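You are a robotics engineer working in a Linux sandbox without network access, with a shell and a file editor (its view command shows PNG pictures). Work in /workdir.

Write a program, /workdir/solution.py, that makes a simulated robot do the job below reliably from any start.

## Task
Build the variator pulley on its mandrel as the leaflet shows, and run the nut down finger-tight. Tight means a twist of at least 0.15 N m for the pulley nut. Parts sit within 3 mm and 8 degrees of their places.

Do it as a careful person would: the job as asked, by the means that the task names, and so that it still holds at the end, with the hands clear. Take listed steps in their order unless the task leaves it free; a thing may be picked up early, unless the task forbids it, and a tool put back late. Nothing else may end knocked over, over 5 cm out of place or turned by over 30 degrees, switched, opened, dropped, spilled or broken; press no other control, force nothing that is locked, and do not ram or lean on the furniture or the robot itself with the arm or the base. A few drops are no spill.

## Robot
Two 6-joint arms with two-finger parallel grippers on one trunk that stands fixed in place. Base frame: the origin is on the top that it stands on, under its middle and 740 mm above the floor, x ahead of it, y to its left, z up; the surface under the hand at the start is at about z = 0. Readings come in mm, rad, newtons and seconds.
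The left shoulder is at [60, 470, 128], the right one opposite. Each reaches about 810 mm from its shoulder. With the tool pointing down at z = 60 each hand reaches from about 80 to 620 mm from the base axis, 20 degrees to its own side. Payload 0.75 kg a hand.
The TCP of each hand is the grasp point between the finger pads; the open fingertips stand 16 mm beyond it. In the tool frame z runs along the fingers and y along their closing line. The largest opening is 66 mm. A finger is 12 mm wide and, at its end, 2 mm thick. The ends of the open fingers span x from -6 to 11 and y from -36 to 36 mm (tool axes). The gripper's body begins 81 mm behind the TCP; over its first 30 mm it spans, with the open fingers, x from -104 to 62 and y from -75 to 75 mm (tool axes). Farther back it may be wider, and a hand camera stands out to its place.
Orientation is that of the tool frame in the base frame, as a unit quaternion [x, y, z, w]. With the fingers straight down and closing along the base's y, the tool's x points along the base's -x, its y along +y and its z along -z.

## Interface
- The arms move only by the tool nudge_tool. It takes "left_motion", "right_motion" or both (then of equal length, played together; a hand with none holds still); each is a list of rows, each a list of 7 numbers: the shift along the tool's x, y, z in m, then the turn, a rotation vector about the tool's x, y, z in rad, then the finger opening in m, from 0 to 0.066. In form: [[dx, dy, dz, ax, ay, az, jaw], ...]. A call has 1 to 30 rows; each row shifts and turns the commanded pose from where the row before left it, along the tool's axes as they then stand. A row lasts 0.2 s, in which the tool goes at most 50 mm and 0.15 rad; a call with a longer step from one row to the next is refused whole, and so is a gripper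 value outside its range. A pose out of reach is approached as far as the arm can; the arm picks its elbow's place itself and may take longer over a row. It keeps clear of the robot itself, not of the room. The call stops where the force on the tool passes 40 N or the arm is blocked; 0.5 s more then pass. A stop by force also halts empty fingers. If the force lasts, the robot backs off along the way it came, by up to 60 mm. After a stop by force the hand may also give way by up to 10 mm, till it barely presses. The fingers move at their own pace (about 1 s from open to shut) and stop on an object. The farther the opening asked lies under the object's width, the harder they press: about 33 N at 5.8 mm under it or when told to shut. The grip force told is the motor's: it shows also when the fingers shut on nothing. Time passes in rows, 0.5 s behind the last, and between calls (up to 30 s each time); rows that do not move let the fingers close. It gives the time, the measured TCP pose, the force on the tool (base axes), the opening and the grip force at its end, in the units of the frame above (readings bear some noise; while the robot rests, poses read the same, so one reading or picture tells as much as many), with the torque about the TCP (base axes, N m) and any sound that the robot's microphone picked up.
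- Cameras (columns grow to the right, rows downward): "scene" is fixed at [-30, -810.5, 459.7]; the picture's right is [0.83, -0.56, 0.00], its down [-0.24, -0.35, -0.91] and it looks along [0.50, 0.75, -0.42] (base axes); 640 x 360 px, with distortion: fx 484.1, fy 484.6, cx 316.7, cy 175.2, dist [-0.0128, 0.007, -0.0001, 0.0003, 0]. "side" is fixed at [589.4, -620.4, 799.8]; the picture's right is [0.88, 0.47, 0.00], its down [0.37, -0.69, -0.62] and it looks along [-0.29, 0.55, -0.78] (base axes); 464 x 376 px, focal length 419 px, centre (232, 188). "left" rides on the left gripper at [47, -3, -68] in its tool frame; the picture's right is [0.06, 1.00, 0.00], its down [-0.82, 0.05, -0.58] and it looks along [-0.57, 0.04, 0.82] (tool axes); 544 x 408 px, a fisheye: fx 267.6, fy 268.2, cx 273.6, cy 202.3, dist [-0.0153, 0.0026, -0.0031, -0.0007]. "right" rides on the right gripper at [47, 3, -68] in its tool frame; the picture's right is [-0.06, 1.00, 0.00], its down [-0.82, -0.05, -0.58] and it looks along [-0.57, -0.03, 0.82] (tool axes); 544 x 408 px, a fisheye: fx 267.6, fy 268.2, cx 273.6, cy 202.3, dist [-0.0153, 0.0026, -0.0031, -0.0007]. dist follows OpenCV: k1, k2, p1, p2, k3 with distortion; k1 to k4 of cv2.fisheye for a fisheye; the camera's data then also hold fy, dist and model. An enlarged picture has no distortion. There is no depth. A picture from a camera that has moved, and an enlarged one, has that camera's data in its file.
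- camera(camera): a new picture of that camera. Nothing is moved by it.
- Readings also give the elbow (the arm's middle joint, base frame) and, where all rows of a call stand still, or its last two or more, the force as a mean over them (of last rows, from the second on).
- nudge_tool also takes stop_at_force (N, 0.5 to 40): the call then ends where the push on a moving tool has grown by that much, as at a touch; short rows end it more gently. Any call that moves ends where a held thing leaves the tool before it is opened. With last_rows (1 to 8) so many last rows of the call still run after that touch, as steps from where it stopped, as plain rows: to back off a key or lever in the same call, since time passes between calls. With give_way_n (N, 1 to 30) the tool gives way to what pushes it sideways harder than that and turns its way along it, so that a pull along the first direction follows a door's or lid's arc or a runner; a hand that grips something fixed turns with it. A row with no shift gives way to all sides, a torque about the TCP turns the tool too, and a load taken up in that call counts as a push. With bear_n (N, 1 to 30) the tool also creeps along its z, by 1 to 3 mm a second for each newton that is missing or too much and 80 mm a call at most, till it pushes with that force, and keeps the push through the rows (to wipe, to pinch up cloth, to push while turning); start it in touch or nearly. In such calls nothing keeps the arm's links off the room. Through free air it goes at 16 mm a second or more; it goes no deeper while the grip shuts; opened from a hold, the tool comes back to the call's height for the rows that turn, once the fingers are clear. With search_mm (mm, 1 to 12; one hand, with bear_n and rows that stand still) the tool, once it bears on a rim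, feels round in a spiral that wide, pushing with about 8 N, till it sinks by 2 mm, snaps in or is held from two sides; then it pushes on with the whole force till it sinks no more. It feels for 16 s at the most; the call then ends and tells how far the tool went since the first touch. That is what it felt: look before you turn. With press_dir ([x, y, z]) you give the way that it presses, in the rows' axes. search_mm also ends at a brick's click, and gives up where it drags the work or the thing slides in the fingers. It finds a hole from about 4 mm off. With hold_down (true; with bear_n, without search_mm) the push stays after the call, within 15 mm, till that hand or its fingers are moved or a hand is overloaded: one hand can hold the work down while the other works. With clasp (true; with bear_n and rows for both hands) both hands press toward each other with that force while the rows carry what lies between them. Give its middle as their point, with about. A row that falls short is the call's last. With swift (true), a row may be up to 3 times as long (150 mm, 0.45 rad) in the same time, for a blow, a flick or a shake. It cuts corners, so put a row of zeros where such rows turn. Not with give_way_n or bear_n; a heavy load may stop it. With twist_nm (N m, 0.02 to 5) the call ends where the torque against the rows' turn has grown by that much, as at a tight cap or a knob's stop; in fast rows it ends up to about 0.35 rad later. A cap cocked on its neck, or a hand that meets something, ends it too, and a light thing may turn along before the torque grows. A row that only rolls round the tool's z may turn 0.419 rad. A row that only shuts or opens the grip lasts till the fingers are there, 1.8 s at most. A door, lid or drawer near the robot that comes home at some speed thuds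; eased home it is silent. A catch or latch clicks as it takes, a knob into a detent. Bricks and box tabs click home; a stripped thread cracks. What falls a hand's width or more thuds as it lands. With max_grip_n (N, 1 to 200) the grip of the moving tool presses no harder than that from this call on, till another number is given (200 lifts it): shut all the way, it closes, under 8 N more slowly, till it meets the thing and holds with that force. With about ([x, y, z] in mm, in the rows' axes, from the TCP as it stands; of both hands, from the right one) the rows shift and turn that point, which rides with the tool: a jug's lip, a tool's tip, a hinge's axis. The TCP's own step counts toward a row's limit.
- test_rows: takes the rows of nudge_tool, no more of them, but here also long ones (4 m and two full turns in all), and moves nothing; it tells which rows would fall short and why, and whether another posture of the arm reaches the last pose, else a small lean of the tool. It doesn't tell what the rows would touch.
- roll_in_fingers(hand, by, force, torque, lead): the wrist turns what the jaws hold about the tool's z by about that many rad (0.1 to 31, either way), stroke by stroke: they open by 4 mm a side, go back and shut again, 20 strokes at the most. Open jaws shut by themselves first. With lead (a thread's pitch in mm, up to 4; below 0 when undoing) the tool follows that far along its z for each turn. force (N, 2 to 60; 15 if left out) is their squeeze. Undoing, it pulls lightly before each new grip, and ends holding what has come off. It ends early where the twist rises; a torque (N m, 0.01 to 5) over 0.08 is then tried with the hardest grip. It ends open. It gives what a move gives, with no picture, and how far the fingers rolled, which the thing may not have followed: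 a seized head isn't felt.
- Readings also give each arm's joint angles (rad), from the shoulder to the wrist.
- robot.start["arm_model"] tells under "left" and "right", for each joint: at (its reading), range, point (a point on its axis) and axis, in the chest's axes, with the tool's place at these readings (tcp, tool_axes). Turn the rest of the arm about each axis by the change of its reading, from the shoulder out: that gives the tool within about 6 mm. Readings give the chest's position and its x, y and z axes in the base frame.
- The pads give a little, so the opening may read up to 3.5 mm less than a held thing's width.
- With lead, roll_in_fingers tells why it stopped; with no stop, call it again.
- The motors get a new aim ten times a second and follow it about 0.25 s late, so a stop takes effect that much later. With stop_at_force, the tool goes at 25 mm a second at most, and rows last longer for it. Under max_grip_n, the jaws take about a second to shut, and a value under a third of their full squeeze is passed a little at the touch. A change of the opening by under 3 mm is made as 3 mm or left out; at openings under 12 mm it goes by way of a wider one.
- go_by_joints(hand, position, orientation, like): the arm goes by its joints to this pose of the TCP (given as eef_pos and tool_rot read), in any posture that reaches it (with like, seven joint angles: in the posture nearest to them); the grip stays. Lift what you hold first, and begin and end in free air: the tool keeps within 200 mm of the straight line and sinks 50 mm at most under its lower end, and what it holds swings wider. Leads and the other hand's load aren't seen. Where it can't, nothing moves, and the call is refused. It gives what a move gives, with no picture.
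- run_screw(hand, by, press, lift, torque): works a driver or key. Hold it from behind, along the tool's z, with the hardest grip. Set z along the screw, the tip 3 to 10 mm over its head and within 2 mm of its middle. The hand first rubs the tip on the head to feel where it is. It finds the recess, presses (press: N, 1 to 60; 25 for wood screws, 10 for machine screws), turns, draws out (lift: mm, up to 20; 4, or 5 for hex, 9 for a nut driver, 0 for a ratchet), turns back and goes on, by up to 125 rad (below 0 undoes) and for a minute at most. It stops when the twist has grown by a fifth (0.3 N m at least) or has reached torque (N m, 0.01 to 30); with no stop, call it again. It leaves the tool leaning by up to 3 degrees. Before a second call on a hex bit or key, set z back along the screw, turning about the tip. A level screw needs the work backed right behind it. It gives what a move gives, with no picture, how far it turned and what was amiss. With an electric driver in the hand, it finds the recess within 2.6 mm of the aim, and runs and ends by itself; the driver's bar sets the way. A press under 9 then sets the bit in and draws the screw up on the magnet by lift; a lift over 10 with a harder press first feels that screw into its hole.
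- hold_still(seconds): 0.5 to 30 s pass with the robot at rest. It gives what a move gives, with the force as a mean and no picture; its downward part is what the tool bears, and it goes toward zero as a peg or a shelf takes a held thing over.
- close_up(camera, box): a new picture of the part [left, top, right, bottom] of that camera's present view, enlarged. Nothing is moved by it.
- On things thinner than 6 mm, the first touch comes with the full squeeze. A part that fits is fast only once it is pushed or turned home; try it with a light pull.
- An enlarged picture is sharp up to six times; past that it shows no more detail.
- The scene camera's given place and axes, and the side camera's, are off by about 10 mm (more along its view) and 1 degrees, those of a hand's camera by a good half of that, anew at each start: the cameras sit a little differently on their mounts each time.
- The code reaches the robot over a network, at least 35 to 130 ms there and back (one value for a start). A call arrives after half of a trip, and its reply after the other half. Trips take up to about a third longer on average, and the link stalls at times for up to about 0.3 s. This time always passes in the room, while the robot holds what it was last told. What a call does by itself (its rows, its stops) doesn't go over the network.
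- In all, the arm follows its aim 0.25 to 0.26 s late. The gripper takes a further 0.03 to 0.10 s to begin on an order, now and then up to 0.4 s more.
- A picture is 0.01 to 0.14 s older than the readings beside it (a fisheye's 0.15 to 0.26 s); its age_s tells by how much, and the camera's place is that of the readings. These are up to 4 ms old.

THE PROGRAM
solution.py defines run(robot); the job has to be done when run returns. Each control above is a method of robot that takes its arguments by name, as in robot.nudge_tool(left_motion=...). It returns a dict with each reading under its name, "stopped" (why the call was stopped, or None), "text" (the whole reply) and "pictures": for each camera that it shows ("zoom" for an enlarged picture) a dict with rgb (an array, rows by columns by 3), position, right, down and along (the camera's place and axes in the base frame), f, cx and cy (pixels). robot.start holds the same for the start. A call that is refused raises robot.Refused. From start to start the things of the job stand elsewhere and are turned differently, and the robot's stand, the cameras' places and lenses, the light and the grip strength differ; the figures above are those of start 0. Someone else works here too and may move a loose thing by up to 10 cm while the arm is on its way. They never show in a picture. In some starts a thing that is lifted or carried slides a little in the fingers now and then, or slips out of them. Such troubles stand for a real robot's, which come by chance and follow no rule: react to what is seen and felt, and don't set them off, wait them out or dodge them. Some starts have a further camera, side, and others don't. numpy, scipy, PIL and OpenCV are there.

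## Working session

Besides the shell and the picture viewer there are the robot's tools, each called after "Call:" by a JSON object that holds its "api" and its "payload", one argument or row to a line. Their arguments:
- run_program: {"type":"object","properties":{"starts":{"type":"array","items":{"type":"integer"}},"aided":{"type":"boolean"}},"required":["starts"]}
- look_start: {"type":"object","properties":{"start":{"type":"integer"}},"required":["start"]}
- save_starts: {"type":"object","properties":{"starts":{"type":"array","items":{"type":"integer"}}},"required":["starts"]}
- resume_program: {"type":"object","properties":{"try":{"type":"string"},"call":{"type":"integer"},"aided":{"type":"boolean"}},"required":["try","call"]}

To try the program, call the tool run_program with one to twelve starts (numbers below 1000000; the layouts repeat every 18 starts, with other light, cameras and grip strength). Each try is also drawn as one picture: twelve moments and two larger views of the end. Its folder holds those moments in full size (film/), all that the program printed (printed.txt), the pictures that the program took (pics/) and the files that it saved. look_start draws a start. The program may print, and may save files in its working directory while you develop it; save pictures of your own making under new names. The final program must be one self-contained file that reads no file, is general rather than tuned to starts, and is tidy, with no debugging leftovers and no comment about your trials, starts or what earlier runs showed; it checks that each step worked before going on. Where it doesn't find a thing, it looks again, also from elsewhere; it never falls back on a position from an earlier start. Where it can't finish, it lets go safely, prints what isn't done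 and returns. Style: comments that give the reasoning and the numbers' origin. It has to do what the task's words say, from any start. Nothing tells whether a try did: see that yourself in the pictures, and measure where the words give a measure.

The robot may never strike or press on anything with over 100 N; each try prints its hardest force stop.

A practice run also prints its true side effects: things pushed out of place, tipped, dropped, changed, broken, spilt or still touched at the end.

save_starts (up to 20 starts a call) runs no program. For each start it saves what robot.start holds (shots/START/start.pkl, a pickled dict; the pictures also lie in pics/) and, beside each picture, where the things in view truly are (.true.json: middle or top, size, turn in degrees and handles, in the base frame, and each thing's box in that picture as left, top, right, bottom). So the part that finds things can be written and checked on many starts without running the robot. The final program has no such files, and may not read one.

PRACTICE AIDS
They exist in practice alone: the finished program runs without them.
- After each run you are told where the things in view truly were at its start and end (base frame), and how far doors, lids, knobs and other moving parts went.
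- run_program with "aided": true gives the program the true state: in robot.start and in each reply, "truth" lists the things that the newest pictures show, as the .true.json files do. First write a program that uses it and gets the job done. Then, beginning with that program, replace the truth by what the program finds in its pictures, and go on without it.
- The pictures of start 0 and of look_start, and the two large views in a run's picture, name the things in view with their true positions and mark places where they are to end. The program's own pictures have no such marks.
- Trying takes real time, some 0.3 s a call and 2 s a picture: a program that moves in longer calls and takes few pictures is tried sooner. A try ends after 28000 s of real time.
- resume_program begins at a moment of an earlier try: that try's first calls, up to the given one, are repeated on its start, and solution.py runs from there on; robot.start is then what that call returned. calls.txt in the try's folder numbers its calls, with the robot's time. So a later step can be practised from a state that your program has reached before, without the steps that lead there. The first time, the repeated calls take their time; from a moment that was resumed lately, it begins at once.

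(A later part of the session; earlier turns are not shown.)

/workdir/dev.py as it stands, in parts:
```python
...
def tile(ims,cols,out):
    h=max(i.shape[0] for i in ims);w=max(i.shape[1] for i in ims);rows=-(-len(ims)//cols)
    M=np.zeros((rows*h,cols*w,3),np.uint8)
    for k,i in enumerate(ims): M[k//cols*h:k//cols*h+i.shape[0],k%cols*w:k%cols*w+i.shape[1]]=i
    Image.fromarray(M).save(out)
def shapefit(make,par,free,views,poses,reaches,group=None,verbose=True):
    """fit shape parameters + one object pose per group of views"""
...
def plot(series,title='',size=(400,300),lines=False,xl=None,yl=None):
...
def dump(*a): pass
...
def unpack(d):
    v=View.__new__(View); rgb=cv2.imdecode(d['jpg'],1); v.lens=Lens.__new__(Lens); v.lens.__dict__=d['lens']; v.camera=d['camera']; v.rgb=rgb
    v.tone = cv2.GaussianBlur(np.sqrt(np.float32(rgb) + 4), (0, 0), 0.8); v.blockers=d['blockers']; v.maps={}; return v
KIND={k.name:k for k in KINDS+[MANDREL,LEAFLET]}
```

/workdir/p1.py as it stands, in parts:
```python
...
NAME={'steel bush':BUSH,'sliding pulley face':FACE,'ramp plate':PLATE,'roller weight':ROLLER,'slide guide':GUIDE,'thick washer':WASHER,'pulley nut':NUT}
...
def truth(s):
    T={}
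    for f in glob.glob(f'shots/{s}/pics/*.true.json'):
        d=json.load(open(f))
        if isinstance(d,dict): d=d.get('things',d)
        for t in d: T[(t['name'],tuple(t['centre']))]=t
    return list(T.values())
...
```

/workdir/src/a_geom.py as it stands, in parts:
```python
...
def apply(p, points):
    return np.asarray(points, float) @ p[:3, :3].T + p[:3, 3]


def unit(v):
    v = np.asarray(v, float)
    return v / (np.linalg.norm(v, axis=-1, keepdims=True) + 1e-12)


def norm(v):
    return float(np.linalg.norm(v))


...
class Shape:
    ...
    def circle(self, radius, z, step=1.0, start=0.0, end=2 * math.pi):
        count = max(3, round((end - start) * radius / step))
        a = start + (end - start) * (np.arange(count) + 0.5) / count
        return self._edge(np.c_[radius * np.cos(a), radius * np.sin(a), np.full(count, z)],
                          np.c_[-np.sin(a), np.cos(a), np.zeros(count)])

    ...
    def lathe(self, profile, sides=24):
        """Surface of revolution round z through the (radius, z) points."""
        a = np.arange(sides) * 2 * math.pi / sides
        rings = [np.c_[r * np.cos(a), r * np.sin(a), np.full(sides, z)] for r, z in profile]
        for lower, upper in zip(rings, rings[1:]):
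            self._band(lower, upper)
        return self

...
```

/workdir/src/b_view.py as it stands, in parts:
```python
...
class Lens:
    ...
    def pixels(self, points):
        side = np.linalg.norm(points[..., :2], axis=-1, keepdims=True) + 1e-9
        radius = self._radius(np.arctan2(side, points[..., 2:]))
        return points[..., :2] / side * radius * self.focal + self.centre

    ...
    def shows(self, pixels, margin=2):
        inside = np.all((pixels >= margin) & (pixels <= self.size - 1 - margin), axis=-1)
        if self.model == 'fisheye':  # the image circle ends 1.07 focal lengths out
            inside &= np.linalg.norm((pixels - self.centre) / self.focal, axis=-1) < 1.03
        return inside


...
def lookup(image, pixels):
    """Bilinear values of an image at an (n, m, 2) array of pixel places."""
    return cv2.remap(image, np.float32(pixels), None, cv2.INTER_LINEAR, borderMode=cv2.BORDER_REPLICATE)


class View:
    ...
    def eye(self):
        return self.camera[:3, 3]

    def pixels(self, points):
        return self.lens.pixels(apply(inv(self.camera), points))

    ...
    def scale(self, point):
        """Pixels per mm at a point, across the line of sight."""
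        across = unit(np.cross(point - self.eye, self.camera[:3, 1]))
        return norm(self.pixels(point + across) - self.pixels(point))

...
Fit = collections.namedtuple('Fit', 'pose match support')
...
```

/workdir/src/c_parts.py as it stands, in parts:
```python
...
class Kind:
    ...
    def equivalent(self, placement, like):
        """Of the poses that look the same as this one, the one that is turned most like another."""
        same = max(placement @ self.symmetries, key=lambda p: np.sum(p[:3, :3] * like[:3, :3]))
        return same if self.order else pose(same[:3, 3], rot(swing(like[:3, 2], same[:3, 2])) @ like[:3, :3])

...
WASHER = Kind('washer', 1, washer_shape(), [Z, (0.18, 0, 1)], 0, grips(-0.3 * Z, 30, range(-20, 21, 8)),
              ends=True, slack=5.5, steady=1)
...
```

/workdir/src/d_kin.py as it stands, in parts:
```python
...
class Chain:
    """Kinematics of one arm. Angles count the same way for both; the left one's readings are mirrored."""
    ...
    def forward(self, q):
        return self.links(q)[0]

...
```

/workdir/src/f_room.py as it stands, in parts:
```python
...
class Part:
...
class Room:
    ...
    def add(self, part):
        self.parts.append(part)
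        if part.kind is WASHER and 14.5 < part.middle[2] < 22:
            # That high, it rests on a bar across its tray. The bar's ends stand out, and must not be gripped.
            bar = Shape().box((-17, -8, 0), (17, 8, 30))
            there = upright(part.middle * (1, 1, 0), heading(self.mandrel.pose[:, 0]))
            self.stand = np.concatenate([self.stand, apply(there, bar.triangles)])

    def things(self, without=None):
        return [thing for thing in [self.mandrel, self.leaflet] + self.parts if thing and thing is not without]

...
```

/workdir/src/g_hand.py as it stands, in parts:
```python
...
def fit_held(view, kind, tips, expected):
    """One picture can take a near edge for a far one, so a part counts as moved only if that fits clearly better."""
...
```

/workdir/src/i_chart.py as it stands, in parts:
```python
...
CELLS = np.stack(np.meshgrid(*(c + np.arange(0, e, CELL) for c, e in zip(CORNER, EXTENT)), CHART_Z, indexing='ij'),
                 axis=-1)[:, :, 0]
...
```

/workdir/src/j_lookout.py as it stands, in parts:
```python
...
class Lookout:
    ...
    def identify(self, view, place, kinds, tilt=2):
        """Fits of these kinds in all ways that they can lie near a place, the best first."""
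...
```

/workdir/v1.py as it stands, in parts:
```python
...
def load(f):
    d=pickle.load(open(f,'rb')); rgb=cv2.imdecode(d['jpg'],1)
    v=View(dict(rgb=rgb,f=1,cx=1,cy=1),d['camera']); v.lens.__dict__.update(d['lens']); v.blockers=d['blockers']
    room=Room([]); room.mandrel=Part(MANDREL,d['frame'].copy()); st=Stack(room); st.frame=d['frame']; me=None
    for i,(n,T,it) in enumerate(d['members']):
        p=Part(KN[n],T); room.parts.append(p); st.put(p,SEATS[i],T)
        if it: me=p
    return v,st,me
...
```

View /workdir/v/a.jpg

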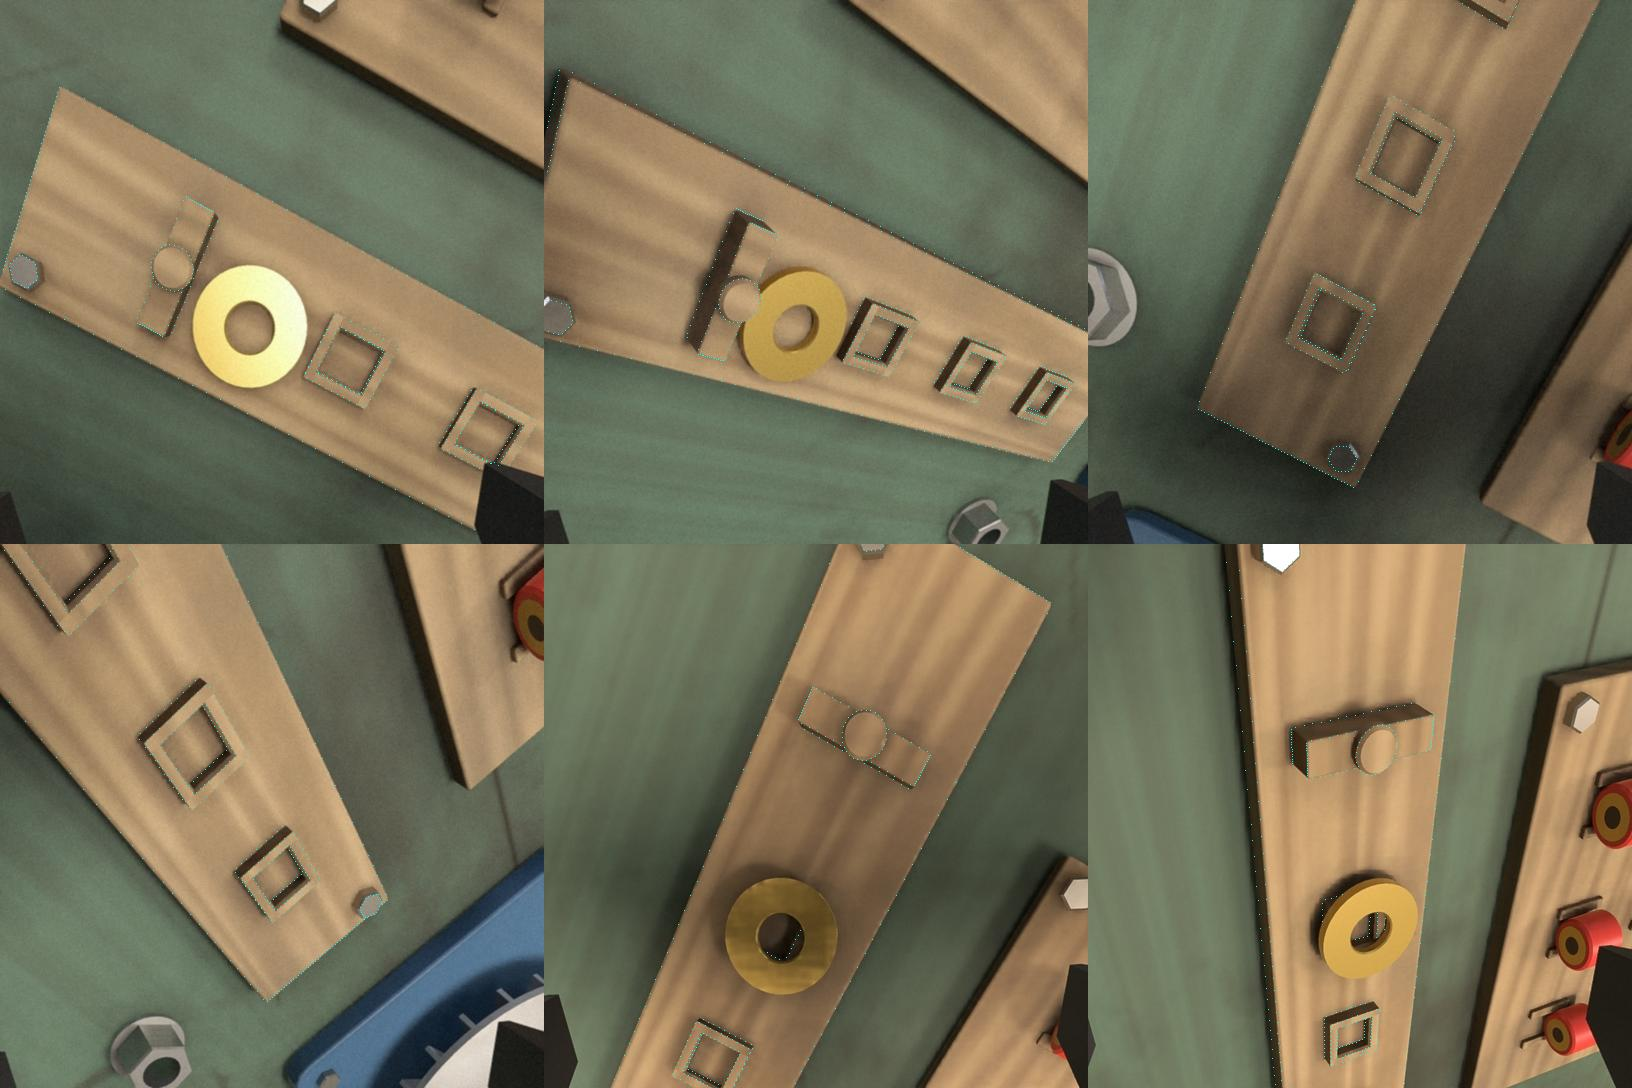

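```bash
cd /workdir; cat > t4.py <<'EOF'
from dev import *
from p1 import truth,NAME
import sys
def table_tone(views):
    out=[]
    for v in views:
        px=v.pixels(CELLS); st=-unit(CELLS-v.eye)[...,2]; seen=v.lens.shows(px)&(st>0.5)
        tone=lookup(np.log(cv2.GaussianBlur(np.float32(v.rgb),(0,0),0.8)+6),px); pale=(tone[...,0]+tone[...,2])/2-tone[...,1]
        out.append(np.median(tone[seen&(pale<=np.percentile(pale[seen],35))],axis=0))
    return np.median(out,0)
R=[]
for s in map(int,sys.argv[1:]):
    D=pickle.load(open(f'runs/025_start{s}/data.pkl','rb')); T=truth(s%18)
    ref={side:table_tone([unpack(d) for d,sd in D['charts'] if sd==side]) for side in('left','right')}
    st=pickle.load(open(f'shots/{s%18}/start.pkl','rb')); room=Room([Chain(st,k) for k in('left','right')]); L=Lookout([],room)
    th=[Part(KIND[n],P) for n,P in D['things']]; room.mandrel,room.leaflet=th[:2]
    for d,side,place,kinds,n in D['examine']:
        v=unpack(d); room.parts=th[2:2+n]; found=L.identify(v,place,[KIND[k] for k in kinds])
        rows=[]
        for fit,k in found:
            mid=apply(fit.pose,k.middle); dist=min([norm(mid-t['centre']) for t in T if NAME.get(t['name']) is k],default=99)
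            rows.append((k.name,fit,dist))
        R.append((s,d,ref[side],rows,[(p.kind.name,p.pose) for p in room.things()]))
pickle.dump(R,open('v/ident_%s.pkl'%sys.argv[1],'wb'))
EOF
sed -i 's/^Fit = /Fit = /' src/b_view.py; cat >> dev.py <<'EOF'
Fit.__module__='dev'
EOF
export OMP_NUM_THREADS=1; (python t4.py 17 28 30 &  python t4.py 15 43 20; wait); ls -la v/ident*
```

```text
-rw-r--r-- 1 agent agent 23237759 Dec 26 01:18 v/ident_15.pkl
-rw-r--r-- 1 agent agent 22353915 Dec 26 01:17 v/ident_17.pkl
```

```bash
cd /workdir; cat > t5.py <<'EOF'
from dev import *
R=pickle.load(open('v/ident_17.pkl','rb'))+pickle.load(open('v/ident_15.pkl','rb'))
def interior(v,k,P,hid):
    m=np.zeros(v.rgb.shape[:2],np.uint8)
    for t in np.int32(np.round(v.pixels(apply(P,k.shape.triangles)))): cv2.fillConvexPoly(m,t,1)
    for t in np.int32(np.round(v.pixels(v.blockers)).clip(-2000,2000)): cv2.fillConvexPoly(m,t,0)
    return cv2.erode(m,np.ones((5,5)))>0
S={}; ims=[]
for s,d,ref,rows,things in R:
    v=unpack(d); tone=np.log(cv2.GaussianBlur(np.float32(v.rgb),(0,0),1.5)+6)-ref
    pale=(tone[...,0]+tone[...,2])/2-tone[...,1]; warm=tone[...,0]-tone[...,2]
    seen=set()
    for name,fit,dist in rows:
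        if name in seen or fit.match<0.5 and dist>8: continue
        seen.add(name); m=interior(v,KIND[name],fit.pose,None)
        if m.sum()<20: continue
        S.setdefault((name,dist<8),[]).append((s,fit.match,fit.support,*np.percentile(pale[m],[10,30,50,90]),*np.percentile(warm[m],[10,50,70,90]),np.median(tone[m][:,1])))
for k in sorted(S):
    print(k)
    for r in S[k][:: 6 if k[0]=='roller' else 1]: print('  %d %.2f %4.0f  pale'%r[:3],np.array(r[3:7]),'warm',np.array(r[7:11]),'%.2f'%r[11])
EOF
OMP_NUM_THREADS=1 python t5.py
```

```text
('nut', False)
  17 0.60   45  pale [0.14 0.29 0.48 0.64] warm [0.34 0.85 1.11 1.29] -0.36
  17 0.55   47  pale [0.11 0.12 0.12 0.13] warm [0.37 0.39 0.4  0.41] -0.16
  28 0.75   40  pale [0.14 0.14 0.15 0.15] warm [0.06 0.07 0.07 0.08] 0.35
('nut', True)
  17 0.80  169  pale [0.01 0.07 0.13 0.15] warm [0.01 0.04 0.04 0.07] 0.12
  28 0.78  160  pale [0.02 0.08 0.14 0.15] warm [0.01 0.05 0.06 0.07] 0.13
  30 0.79  169  pale [0.03 0.11 0.14 0.16] warm [0.01 0.07 0.07 0.07] -0.18
  15 0.76  144  pale [0.04 0.11 0.14 0.15] warm [0.04 0.06 0.07 0.08] 0.18
  43 0.80  160  pale [0.03 0.11 0.14 0.15] warm [0.03 0.05 0.06 0.08] 0.00
  20 0.80  168  pale [0.04 0.1  0.15 0.18] warm [-0.16  0.05  0.09  0.12] 0.18
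('ramp plate', True)
  17 0.81  311  pale [0.17 0.17 0.18 0.18] warm [-0.02 -0.01 -0.    0.  ] 0.20
  28 0.83  332  pale [0.16 0.17 0.17 0.18] warm [-0.01  0.    0.01  0.01] -0.53
  30 0.77  282  pale [0.17 0.18 0.18 0.18] warm [-0.01  0.    0.    0.01] -0.88
  15 0.82  316  pale [0.17 0.18 0.18 0.19] warm [-0.    0.01  0.01  0.02] -0.45
  43 0.79  295  pale [0.16 0.17 0.18 0.19] warm [-0.01  0.02  0.03  0.04] -1.08
  20 0.80  303  pale [0.18 0.18 0.18 0.19] warm [-0.01  0.    0.01  0.01] -0.71
('roller', False)
  43 0.78  110  pale [0.33 0.5  0.58 0.64] warm [0.35 1.09 1.27 1.38] -0.46
('roller', True)
  17 0.81  100  pale [0.38 0.53 0.6  0.67] warm [0.55 1.14 1.23 1.32] -0.46
  28 0.81  120  pale [0.36 0.54 0.62 0.66] warm [0.52 1.13 1.3  1.41] -0.34
  30 0.77  119  pale [0.18 0.55 0.63 0.67] warm [0.8  1.23 1.31 1.37] -0.31
  15 0.80  122  pale [0.36 0.53 0.59 0.65] warm [0.71 1.02 1.29 1.45] -0.52
  43 0.81  118  pale [0.56 0.61 0.62 0.67] warm [1.1  1.21 1.28 1.38] -0.96
  20 0.82  135  pale [0.01 0.6  0.63 0.67] warm [0.92 1.2  1.22 1.24] -0.61
('slide guide', False)
  17 0.63   66  pale [0.1  0.11 0.11 0.15] warm [0.09 0.41 0.42 0.43] -0.01
  17 0.60   50  pale [0.13 0.28 0.47 0.64] warm [0.33 0.84 1.09 1.29] -0.26
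  17 0.69   91  pale [0.11 0.12 0.12 0.14] warm [0.16 0.41 0.42 0.44] -0.39
  17 0.53   46  pale [0.1  0.11 0.11 0.13] warm [-0.04  0.38  0.39  0.41] 0.29
  17 0.53   37  pale [0.1  0.11 0.12 0.15] warm [0.08 0.41 0.42 0.44] -0.16
  17 0.60   51  pale [0.13 0.28 0.48 0.64] warm [0.33 0.84 1.09 1.29] -0.26
  17 0.52   38  pale [0.05 0.06 0.06 0.08] warm [0.05 0.08 0.09 0.1 ] -0.70
  17 0.61   69  pale [0.1  0.11 0.11 0.14] warm [0.1  0.39 0.4  0.42] 0.19
  28 0.51   24  pale [-0.02  0.05  0.07  0.15] warm [-0.    0.04  0.05  0.06] -0.50
  28 0.59   66  pale [0.16 0.17 0.18 0.21] warm [0.23 0.27 0.29 0.31] -1.34
  30 0.52   38  pale [-0.01  0.07  0.13  0.16] warm [0.01 0.06 0.07 0.07] -0.24
  30 0.52   29  pale [0.13 0.13 0.13 0.14] warm [0.16 0.17 0.18 0.19] -0.55
  30 0.59   54  pale [0.1  0.11 0.11 0.14] warm [0.1  0.42 0.43 0.44] 0.02
  30 0.56   40  pale [0.1  0.11 0.11 0.14] warm [0.1  0.4  0.42 0.44] 0.16
  15 0.51   28  pale [0.12 0.12 0.13 0.13] warm [-0.49 -0.45 -0.44 -0.43] -0.23
  15 0.60   52  pale [0.13 0.33 0.52 0.63] warm [0.42 1.03 1.12 1.25] -0.27
  15 0.60   51  pale [0.11 0.12 0.12 0.13] warm [0.4  0.44 0.44 0.46] -0.18
  43 0.53   28  pale [-0.    0.04  0.13  0.15] warm [0.02 0.05 0.06 0.07] 0.01
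  43 0.53   16  pale [0.47 0.54 0.6  0.65] warm [0.74 1.05 1.14 1.19] -0.62
  43 0.70   51  pale [0.17 0.5  0.6  0.66] warm [0.63 1.06 1.15 1.27] -0.66
  43 0.52   41  pale [0.11 0.12 0.12 0.14] warm [0.38 0.42 0.43 0.51] -0.30
  43 0.51   32  pale [-0.1   0.14  0.45  0.61] warm [0.57 1.08 1.23 1.31] -0.36
  43 0.54   35  pale [0.11 0.11 0.11 0.15] warm [-0.5  -0.49 -0.47  0.07] 0.20
  43 0.54   35  pale [0.12 0.13 0.13 0.15] warm [-0.45 -0.43 -0.06  0.06] 0.33
  43 0.60   33  pale [0.15 0.16 0.16 0.17] warm [-0.04  0.    0.01  0.02] 0.57
  43 0.61   67  pale [0.12 0.34 0.52 0.64] warm [0.37 0.86 1.2  1.34] -0.45
('slide guide', True)
  17 0.74  113  pale [0.04 0.09 0.16 0.17] warm [-0.17 -0.16  0.02  0.15] 0.68
  17 0.82  140  pale [0.08 0.11 0.13 0.13] warm [-0.1  -0.04  0.08  0.19] 0.66
  17 0.79  128  pale [0.11 0.12 0.13 0.14] warm [0.06 0.08 0.09 0.1 ] 0.30
  28 0.81  122  pale [0.13 0.14 0.14 0.16] warm [-0.03  0.09  0.09  0.1 ] 0.71
  28 0.76  109  pale [0.07 0.12 0.13 0.15] warm [-0.02  0.02  0.08  0.17] 0.87
  28 0.74   99  pale [0.13 0.13 0.13 0.16] warm [-0.04  0.03  0.05  0.07] 0.86
  30 0.82  139  pale [0.07 0.08 0.17 0.18] warm [0.07 0.07 0.15 0.17] 0.85
  30 0.76  105  pale [0.05 0.13 0.14 0.14] warm [0.1  0.11 0.12 0.15] 0.78
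  30 0.80  118  pale [0.12 0.13 0.14 0.14] warm [0.12 0.12 0.13 0.14] 0.45
  15 0.72   93  pale [0.07 0.08 0.13 0.14] warm [0.01 0.05 0.12 0.17] 0.78
  15 0.82  125  pale [0.13 0.13 0.13 0.14] warm [0.07 0.08 0.09 0.13] 0.40
  15 0.80  119  pale [0.12 0.12 0.13 0.13] warm [0.02 0.08 0.1  0.11] 0.72
  43 0.79  114  pale [0.11 0.12 0.13 0.14] warm [0.02 0.09 0.1  0.1 ] 0.35
  43 0.74  111  pale [0.12 0.12 0.17 0.18] warm [-0.11 -0.11  0.01  0.02] 0.72
  20 0.81  134  pale [0.11 0.12 0.13 0.14] warm [-0.06 -0.    0.01  0.06] 0.66
  20 0.74   98  pale [0.1  0.11 0.14 0.14] warm [0.05 0.06 0.12 0.15] 0.50
  20 0.81  131  pale [0.08 0.09 0.16 0.17] warm [-0.14 -0.11  0.15  0.16] 0.62
('sliding face', True)
  17 0.77  379  pale [0.1  0.14 0.15 0.15] warm [-0.1   0.07  0.1   0.16] 0.17
  28 0.78  397  pale [0.14 0.15 0.15 0.17] warm [-0.01  0.07  0.09  0.14] -0.10
  30 0.80  414  pale [0.14 0.15 0.15 0.16] warm [0.04 0.08 0.09 0.11] -0.08
  15 0.79  404  pale [0.11 0.14 0.15 0.16] warm [0.04 0.08 0.1  0.14] -0.03
  43 0.80  414  pale [0.13 0.15 0.15 0.16] warm [0.01 0.07 0.08 0.12] -0.10
  20 0.79  403  pale [0.14 0.15 0.15 0.16] warm [-0.02  0.05  0.07  0.12] 0.23
('steel bush', False)
  17 0.57   67  pale [0.11 0.12 0.12 0.58] warm [0.36 0.39 0.58 1.21] 0.19
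  17 0.52   50  pale [0.   0.01 0.02 0.04] warm [0.   0.03 0.04 0.06] -0.41
  17 0.55   58  pale [0.1  0.11 0.12 0.13] warm [0.39 0.4  0.41 0.42] -0.19
  17 0.55   60  pale [0.11 0.12 0.12 0.58] warm [0.36 0.39 0.57 1.2 ] 0.18
  15 0.54   38  pale [0.1  0.11 0.12 0.61] warm [0.41 0.43 0.67 1.18] 0.26
  43 0.51   31  pale [0.11 0.12 0.12 0.6 ] warm [0.36 0.39 0.6  1.26] 0.05
('steel bush', True)
  17 0.79  167  pale [-0.02  0.04  0.06  0.15] warm [-0.04  0.02  0.03  0.05] -0.62
  28 0.82  181  pale [-0.01  0.07  0.11  0.15] warm [-0.05  0.01  0.04  0.05] -0.22
  30 0.82  179  pale [-0.02 -0.01  0.02  0.16] warm [0.01 0.03 0.04 0.06] -0.46
  15 0.80  173  pale [-0.01  0.01  0.03  0.15] warm [-0.    0.05  0.07  0.12] -0.71
  43 0.78  163  pale [0.   0.03 0.05 0.15] warm [-0.01  0.03  0.05  0.07] -0.76
  20 0.80  172  pale [0.04 0.05 0.06 0.15] warm [-0.01  0.03  0.04  0.05] -0.09
('washer', True)
  17 0.76  116  pale [-0.08 -0.08 -0.07 -0.06] warm [0.75 0.78 0.79 0.81] 0.21
  28 0.82  138  pale [-0.08 -0.08 -0.08 -0.07] warm [0.77 0.81 0.82 0.84] 0.23
  30 0.75  114  pale [-0.08 -0.08 -0.08 -0.07] warm [0.81 0.83 0.84 0.85] -0.10
  15 0.74  112  pale [-0.08 -0.07 -0.07 -0.06] warm [0.78 0.82 0.83 0.86] -0.03
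  43 0.76  116  pale [-0.08 -0.08 -0.08 -0.06] warm [0.79 0.81 0.82 0.83] 0.15
  20 0.75  114  pale [-0.08 -0.07 -0.07 -0.06] warm [0.8  0.82 0.83 0.84] -0.21
```

```bash
cd /workdir; cat > t6.py <<'EOF'
from dev import *
R=pickle.load(open('v/ident_17.pkl','rb'))+pickle.load(open('v/ident_15.pkl','rb'))
V=[];P=[]
for s,d,ref,rows,things in R:
    if rows and rows[0][0]=='washer' and rows[0][2]<8: V.append(unpack(d)); T=rows[0][1].pose; P.append(WASHER.equivalent(T,np.eye(4)))
for f in sorted(glob.glob('runs/024*/d*_hold.pkl')):
    d=pickle.load(open(f,'rb'))
    if d['kind']=='washer':
        v=unpack(d); V.append(v); P.append(WASHER.equivalent(fit_held(v,WASHER,d['tips'],d['expected']).pose,np.eye(4)))
def w(h=3,R=15,rt=6.7,rb=6.13,c=0.6,rl=6.13):
    s=Shape().lathe([(rb,0),(R,0),(R,h),(rt,h),(rb,h-c),(rb,0)],48)
    for r,z,n in((R,0,150),(R,h,150),(rt,h,64),(rb,h-c,64),(rl,0.0,64)): s.circle(r,z,2*math.pi*r/n)
    return s
par,P=shapefit(w,dict(h=3,R=15,rt=6.7,rb=6.13,c=0.6,rl=6.13),['h','rt','rb','c'],V,P,[4,3,2,2])
ims=[]
for v,T in zip(V,P):
    c=np.int32(v.pixels(apply(T,Z*1.5))); r=int(v.scale(T[:3,3])*9); crop=v.rgb[c[1]-r:c[1]+r,c[0]-r:c[0]+r]
    ims.append(cv2.resize(crop,(300,300),interpolation=cv2.INTER_CUBIC))
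tile(ims[:15],5,'v/a.jpg')
EOF
OMP_NUM_THREADS=1 python t6.py | grep -v firm
```

```text
match 0.76 rms 0.35 {'h': (3.06, 0.01), 'rt': (6.77, 0.0), 'rb': (6.35, 0.0), 'c': (0.43, 0.01)}
```

View /workdir/v/a.jpg

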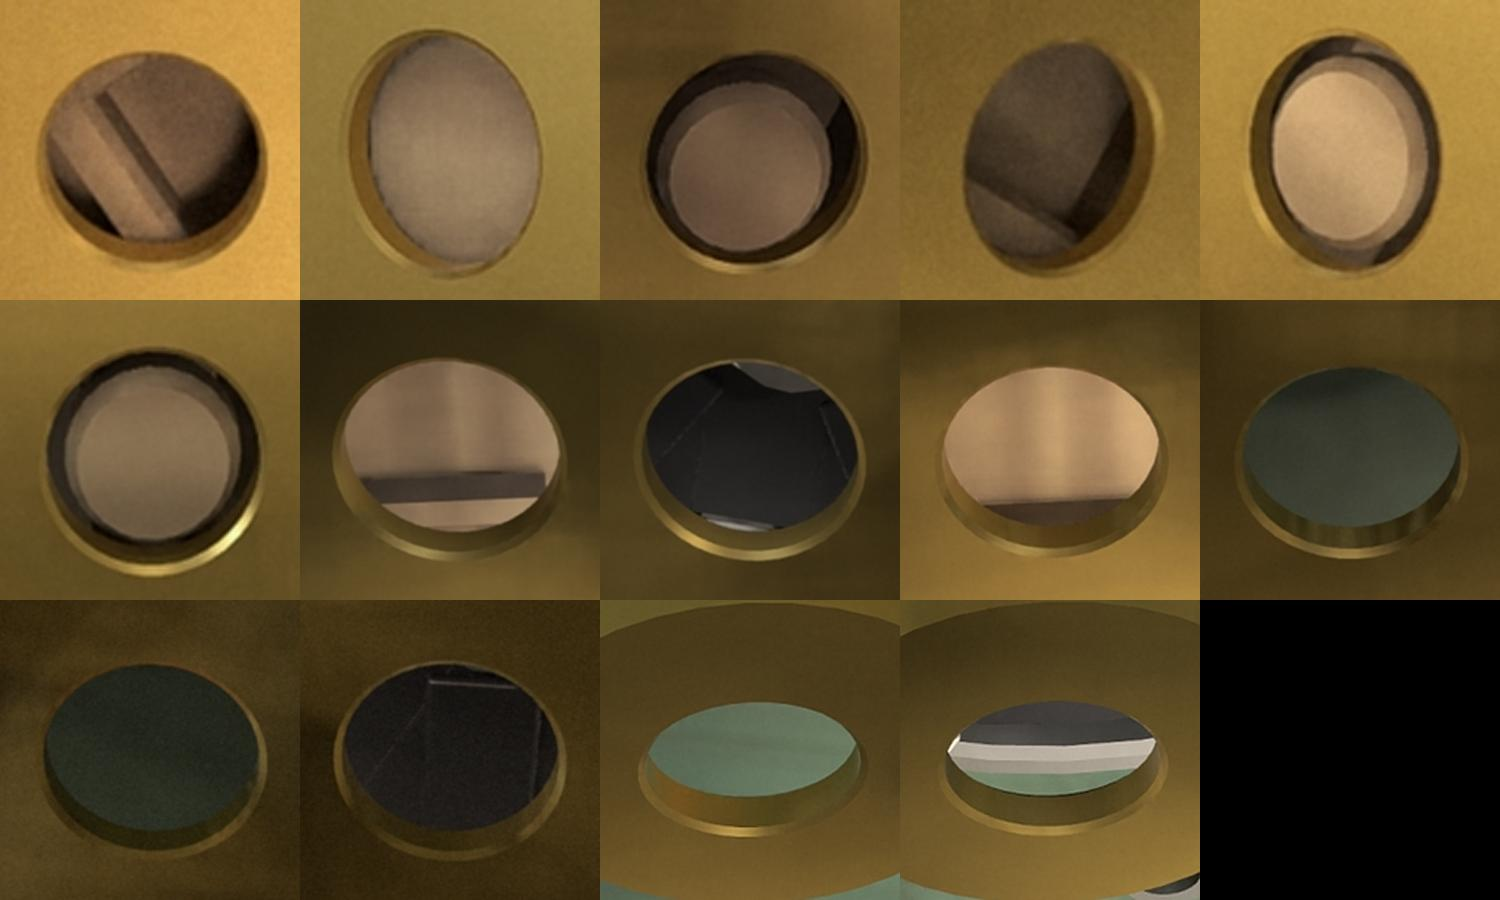

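```bash
cd /workdir; cat > a1.py <<'EOF'
from dev import *
import sys
st=pickle.load(open('shots/0/start.pkl','rb')); CH={k:Chain(st,k) for k in('left','right')}
L=[]
for f in sorted(glob.glob('runs/024*/arm.pkl')):
    for e in pickle.load(open(f,'rb')): L.append((f,)+e)
print(len(L))
rows=[]
for f,side,b,ab,aims,path,a,done,learn,rest,force,load,edge,trim in L:
    if not(done and learn): continue
    c=CH[side]; e=(c.forward(a)-c.forward(path[-1]))[:3,3]; d=(c.forward(path[-1])-c.forward(b))[:3,3]
    rows.append((*e,*d,*force,rest,*(a-path[-1])*1000,*(path[-1]-b)*1000,*(aims[-1]-a)*1000,*edge))
A=np.array(rows); 
for name,m in (('travel',A[:,9]==2),('down>8',(A[:,9]==1)&(A[:,5]<-8)),('down4-8',(A[:,9]==1)&(A[:,5]<-4)&(A[:,5]>-8)),('down<4',(A[:,9]==1)&(A[:,5]>-4)&(A[:,5]<0)),('up',(A[:,9]==1)&(A[:,5]>5))):
    B=A[m]; print(name,len(B),'z err',np.percentile(B[:,2],[1,10,50,90,99]),'side',np.percentile(np.hypot(B[:,0],B[:,1]),[50,90,99]),'fz',np.percentile(B[:,8],[1,10,50,90,99]))
    print('    joint err sd',B[:,10:16].std(0),'mean',B[:,10:16].mean(0))
ims=[]
for j in range(6):
    m=A[:,9]==1
    ims.append(plot([(A[m,16+j],A[m,22+j])],'joint %d: aim-angle vs step'%j,(520,380),xl=(-40,40),yl=(-50,25)if j==1 else(-20,20)))
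tile(ims,3,'v/a.png')
EOF
OMP_NUM_THREADS=1 python a1.py
```

```text
2717
travel 616 z err [-10.56  -5.8   -0.5    4.4    7.37] side [1.65 3.64 5.32] fz [-7.   -4.4   0.55  4.4   5.6 ]
    joint err sd [ 3.94 11.38  7.51  3.82  5.69  5.25] mean [ 0.03 -0.56  0.26 -0.02 -0.4  -0.12]
down>8 359 z err [-3.79 -2.04 -0.07  1.34  2.77] side [0.87 1.79 3.39] fz [-2.7  0.9  3.6  4.5  5.2]
    joint err sd [2.48 3.79 5.2  3.39 4.77 4.5 ] mean [ 0.03  1.02 -0.67 -0.12  0.27 -0.1 ]
down4-8 264 z err [-3.21 -1.29  0.06  1.72  5.48] side [0.67 1.5  2.63] fz [-2.75  0.53  3.5   4.7  32.21]
    joint err sd [1.84 3.76 4.82 2.7  4.76 4.13] mean [-0.01  0.02 -0.7   0.23  0.61  0.47]
down<4 244 z err [-2.45 -1.52 -0.09  1.49  3.96] side [0.65 1.49 2.06] fz [-3.36 -1.07  2.8   4.67 33.44]
    joint err sd [1.83 2.86 4.29 2.49 4.3  3.26] mean [-0.15 -0.08 -0.05  0.09  0.33 -0.34]
up 259 z err [-10.6   -3.24   0.01   2.38   3.44] side [1.08 2.11 3.35] fz [-10.18  -6.82  -5.8   -4.2    2.05]
    joint err sd [2.1  7.01 6.75 3.76 6.04 5.31] mean [ 0.1  -1.31  1.82 -0.17 -0.71 -0.36]
```

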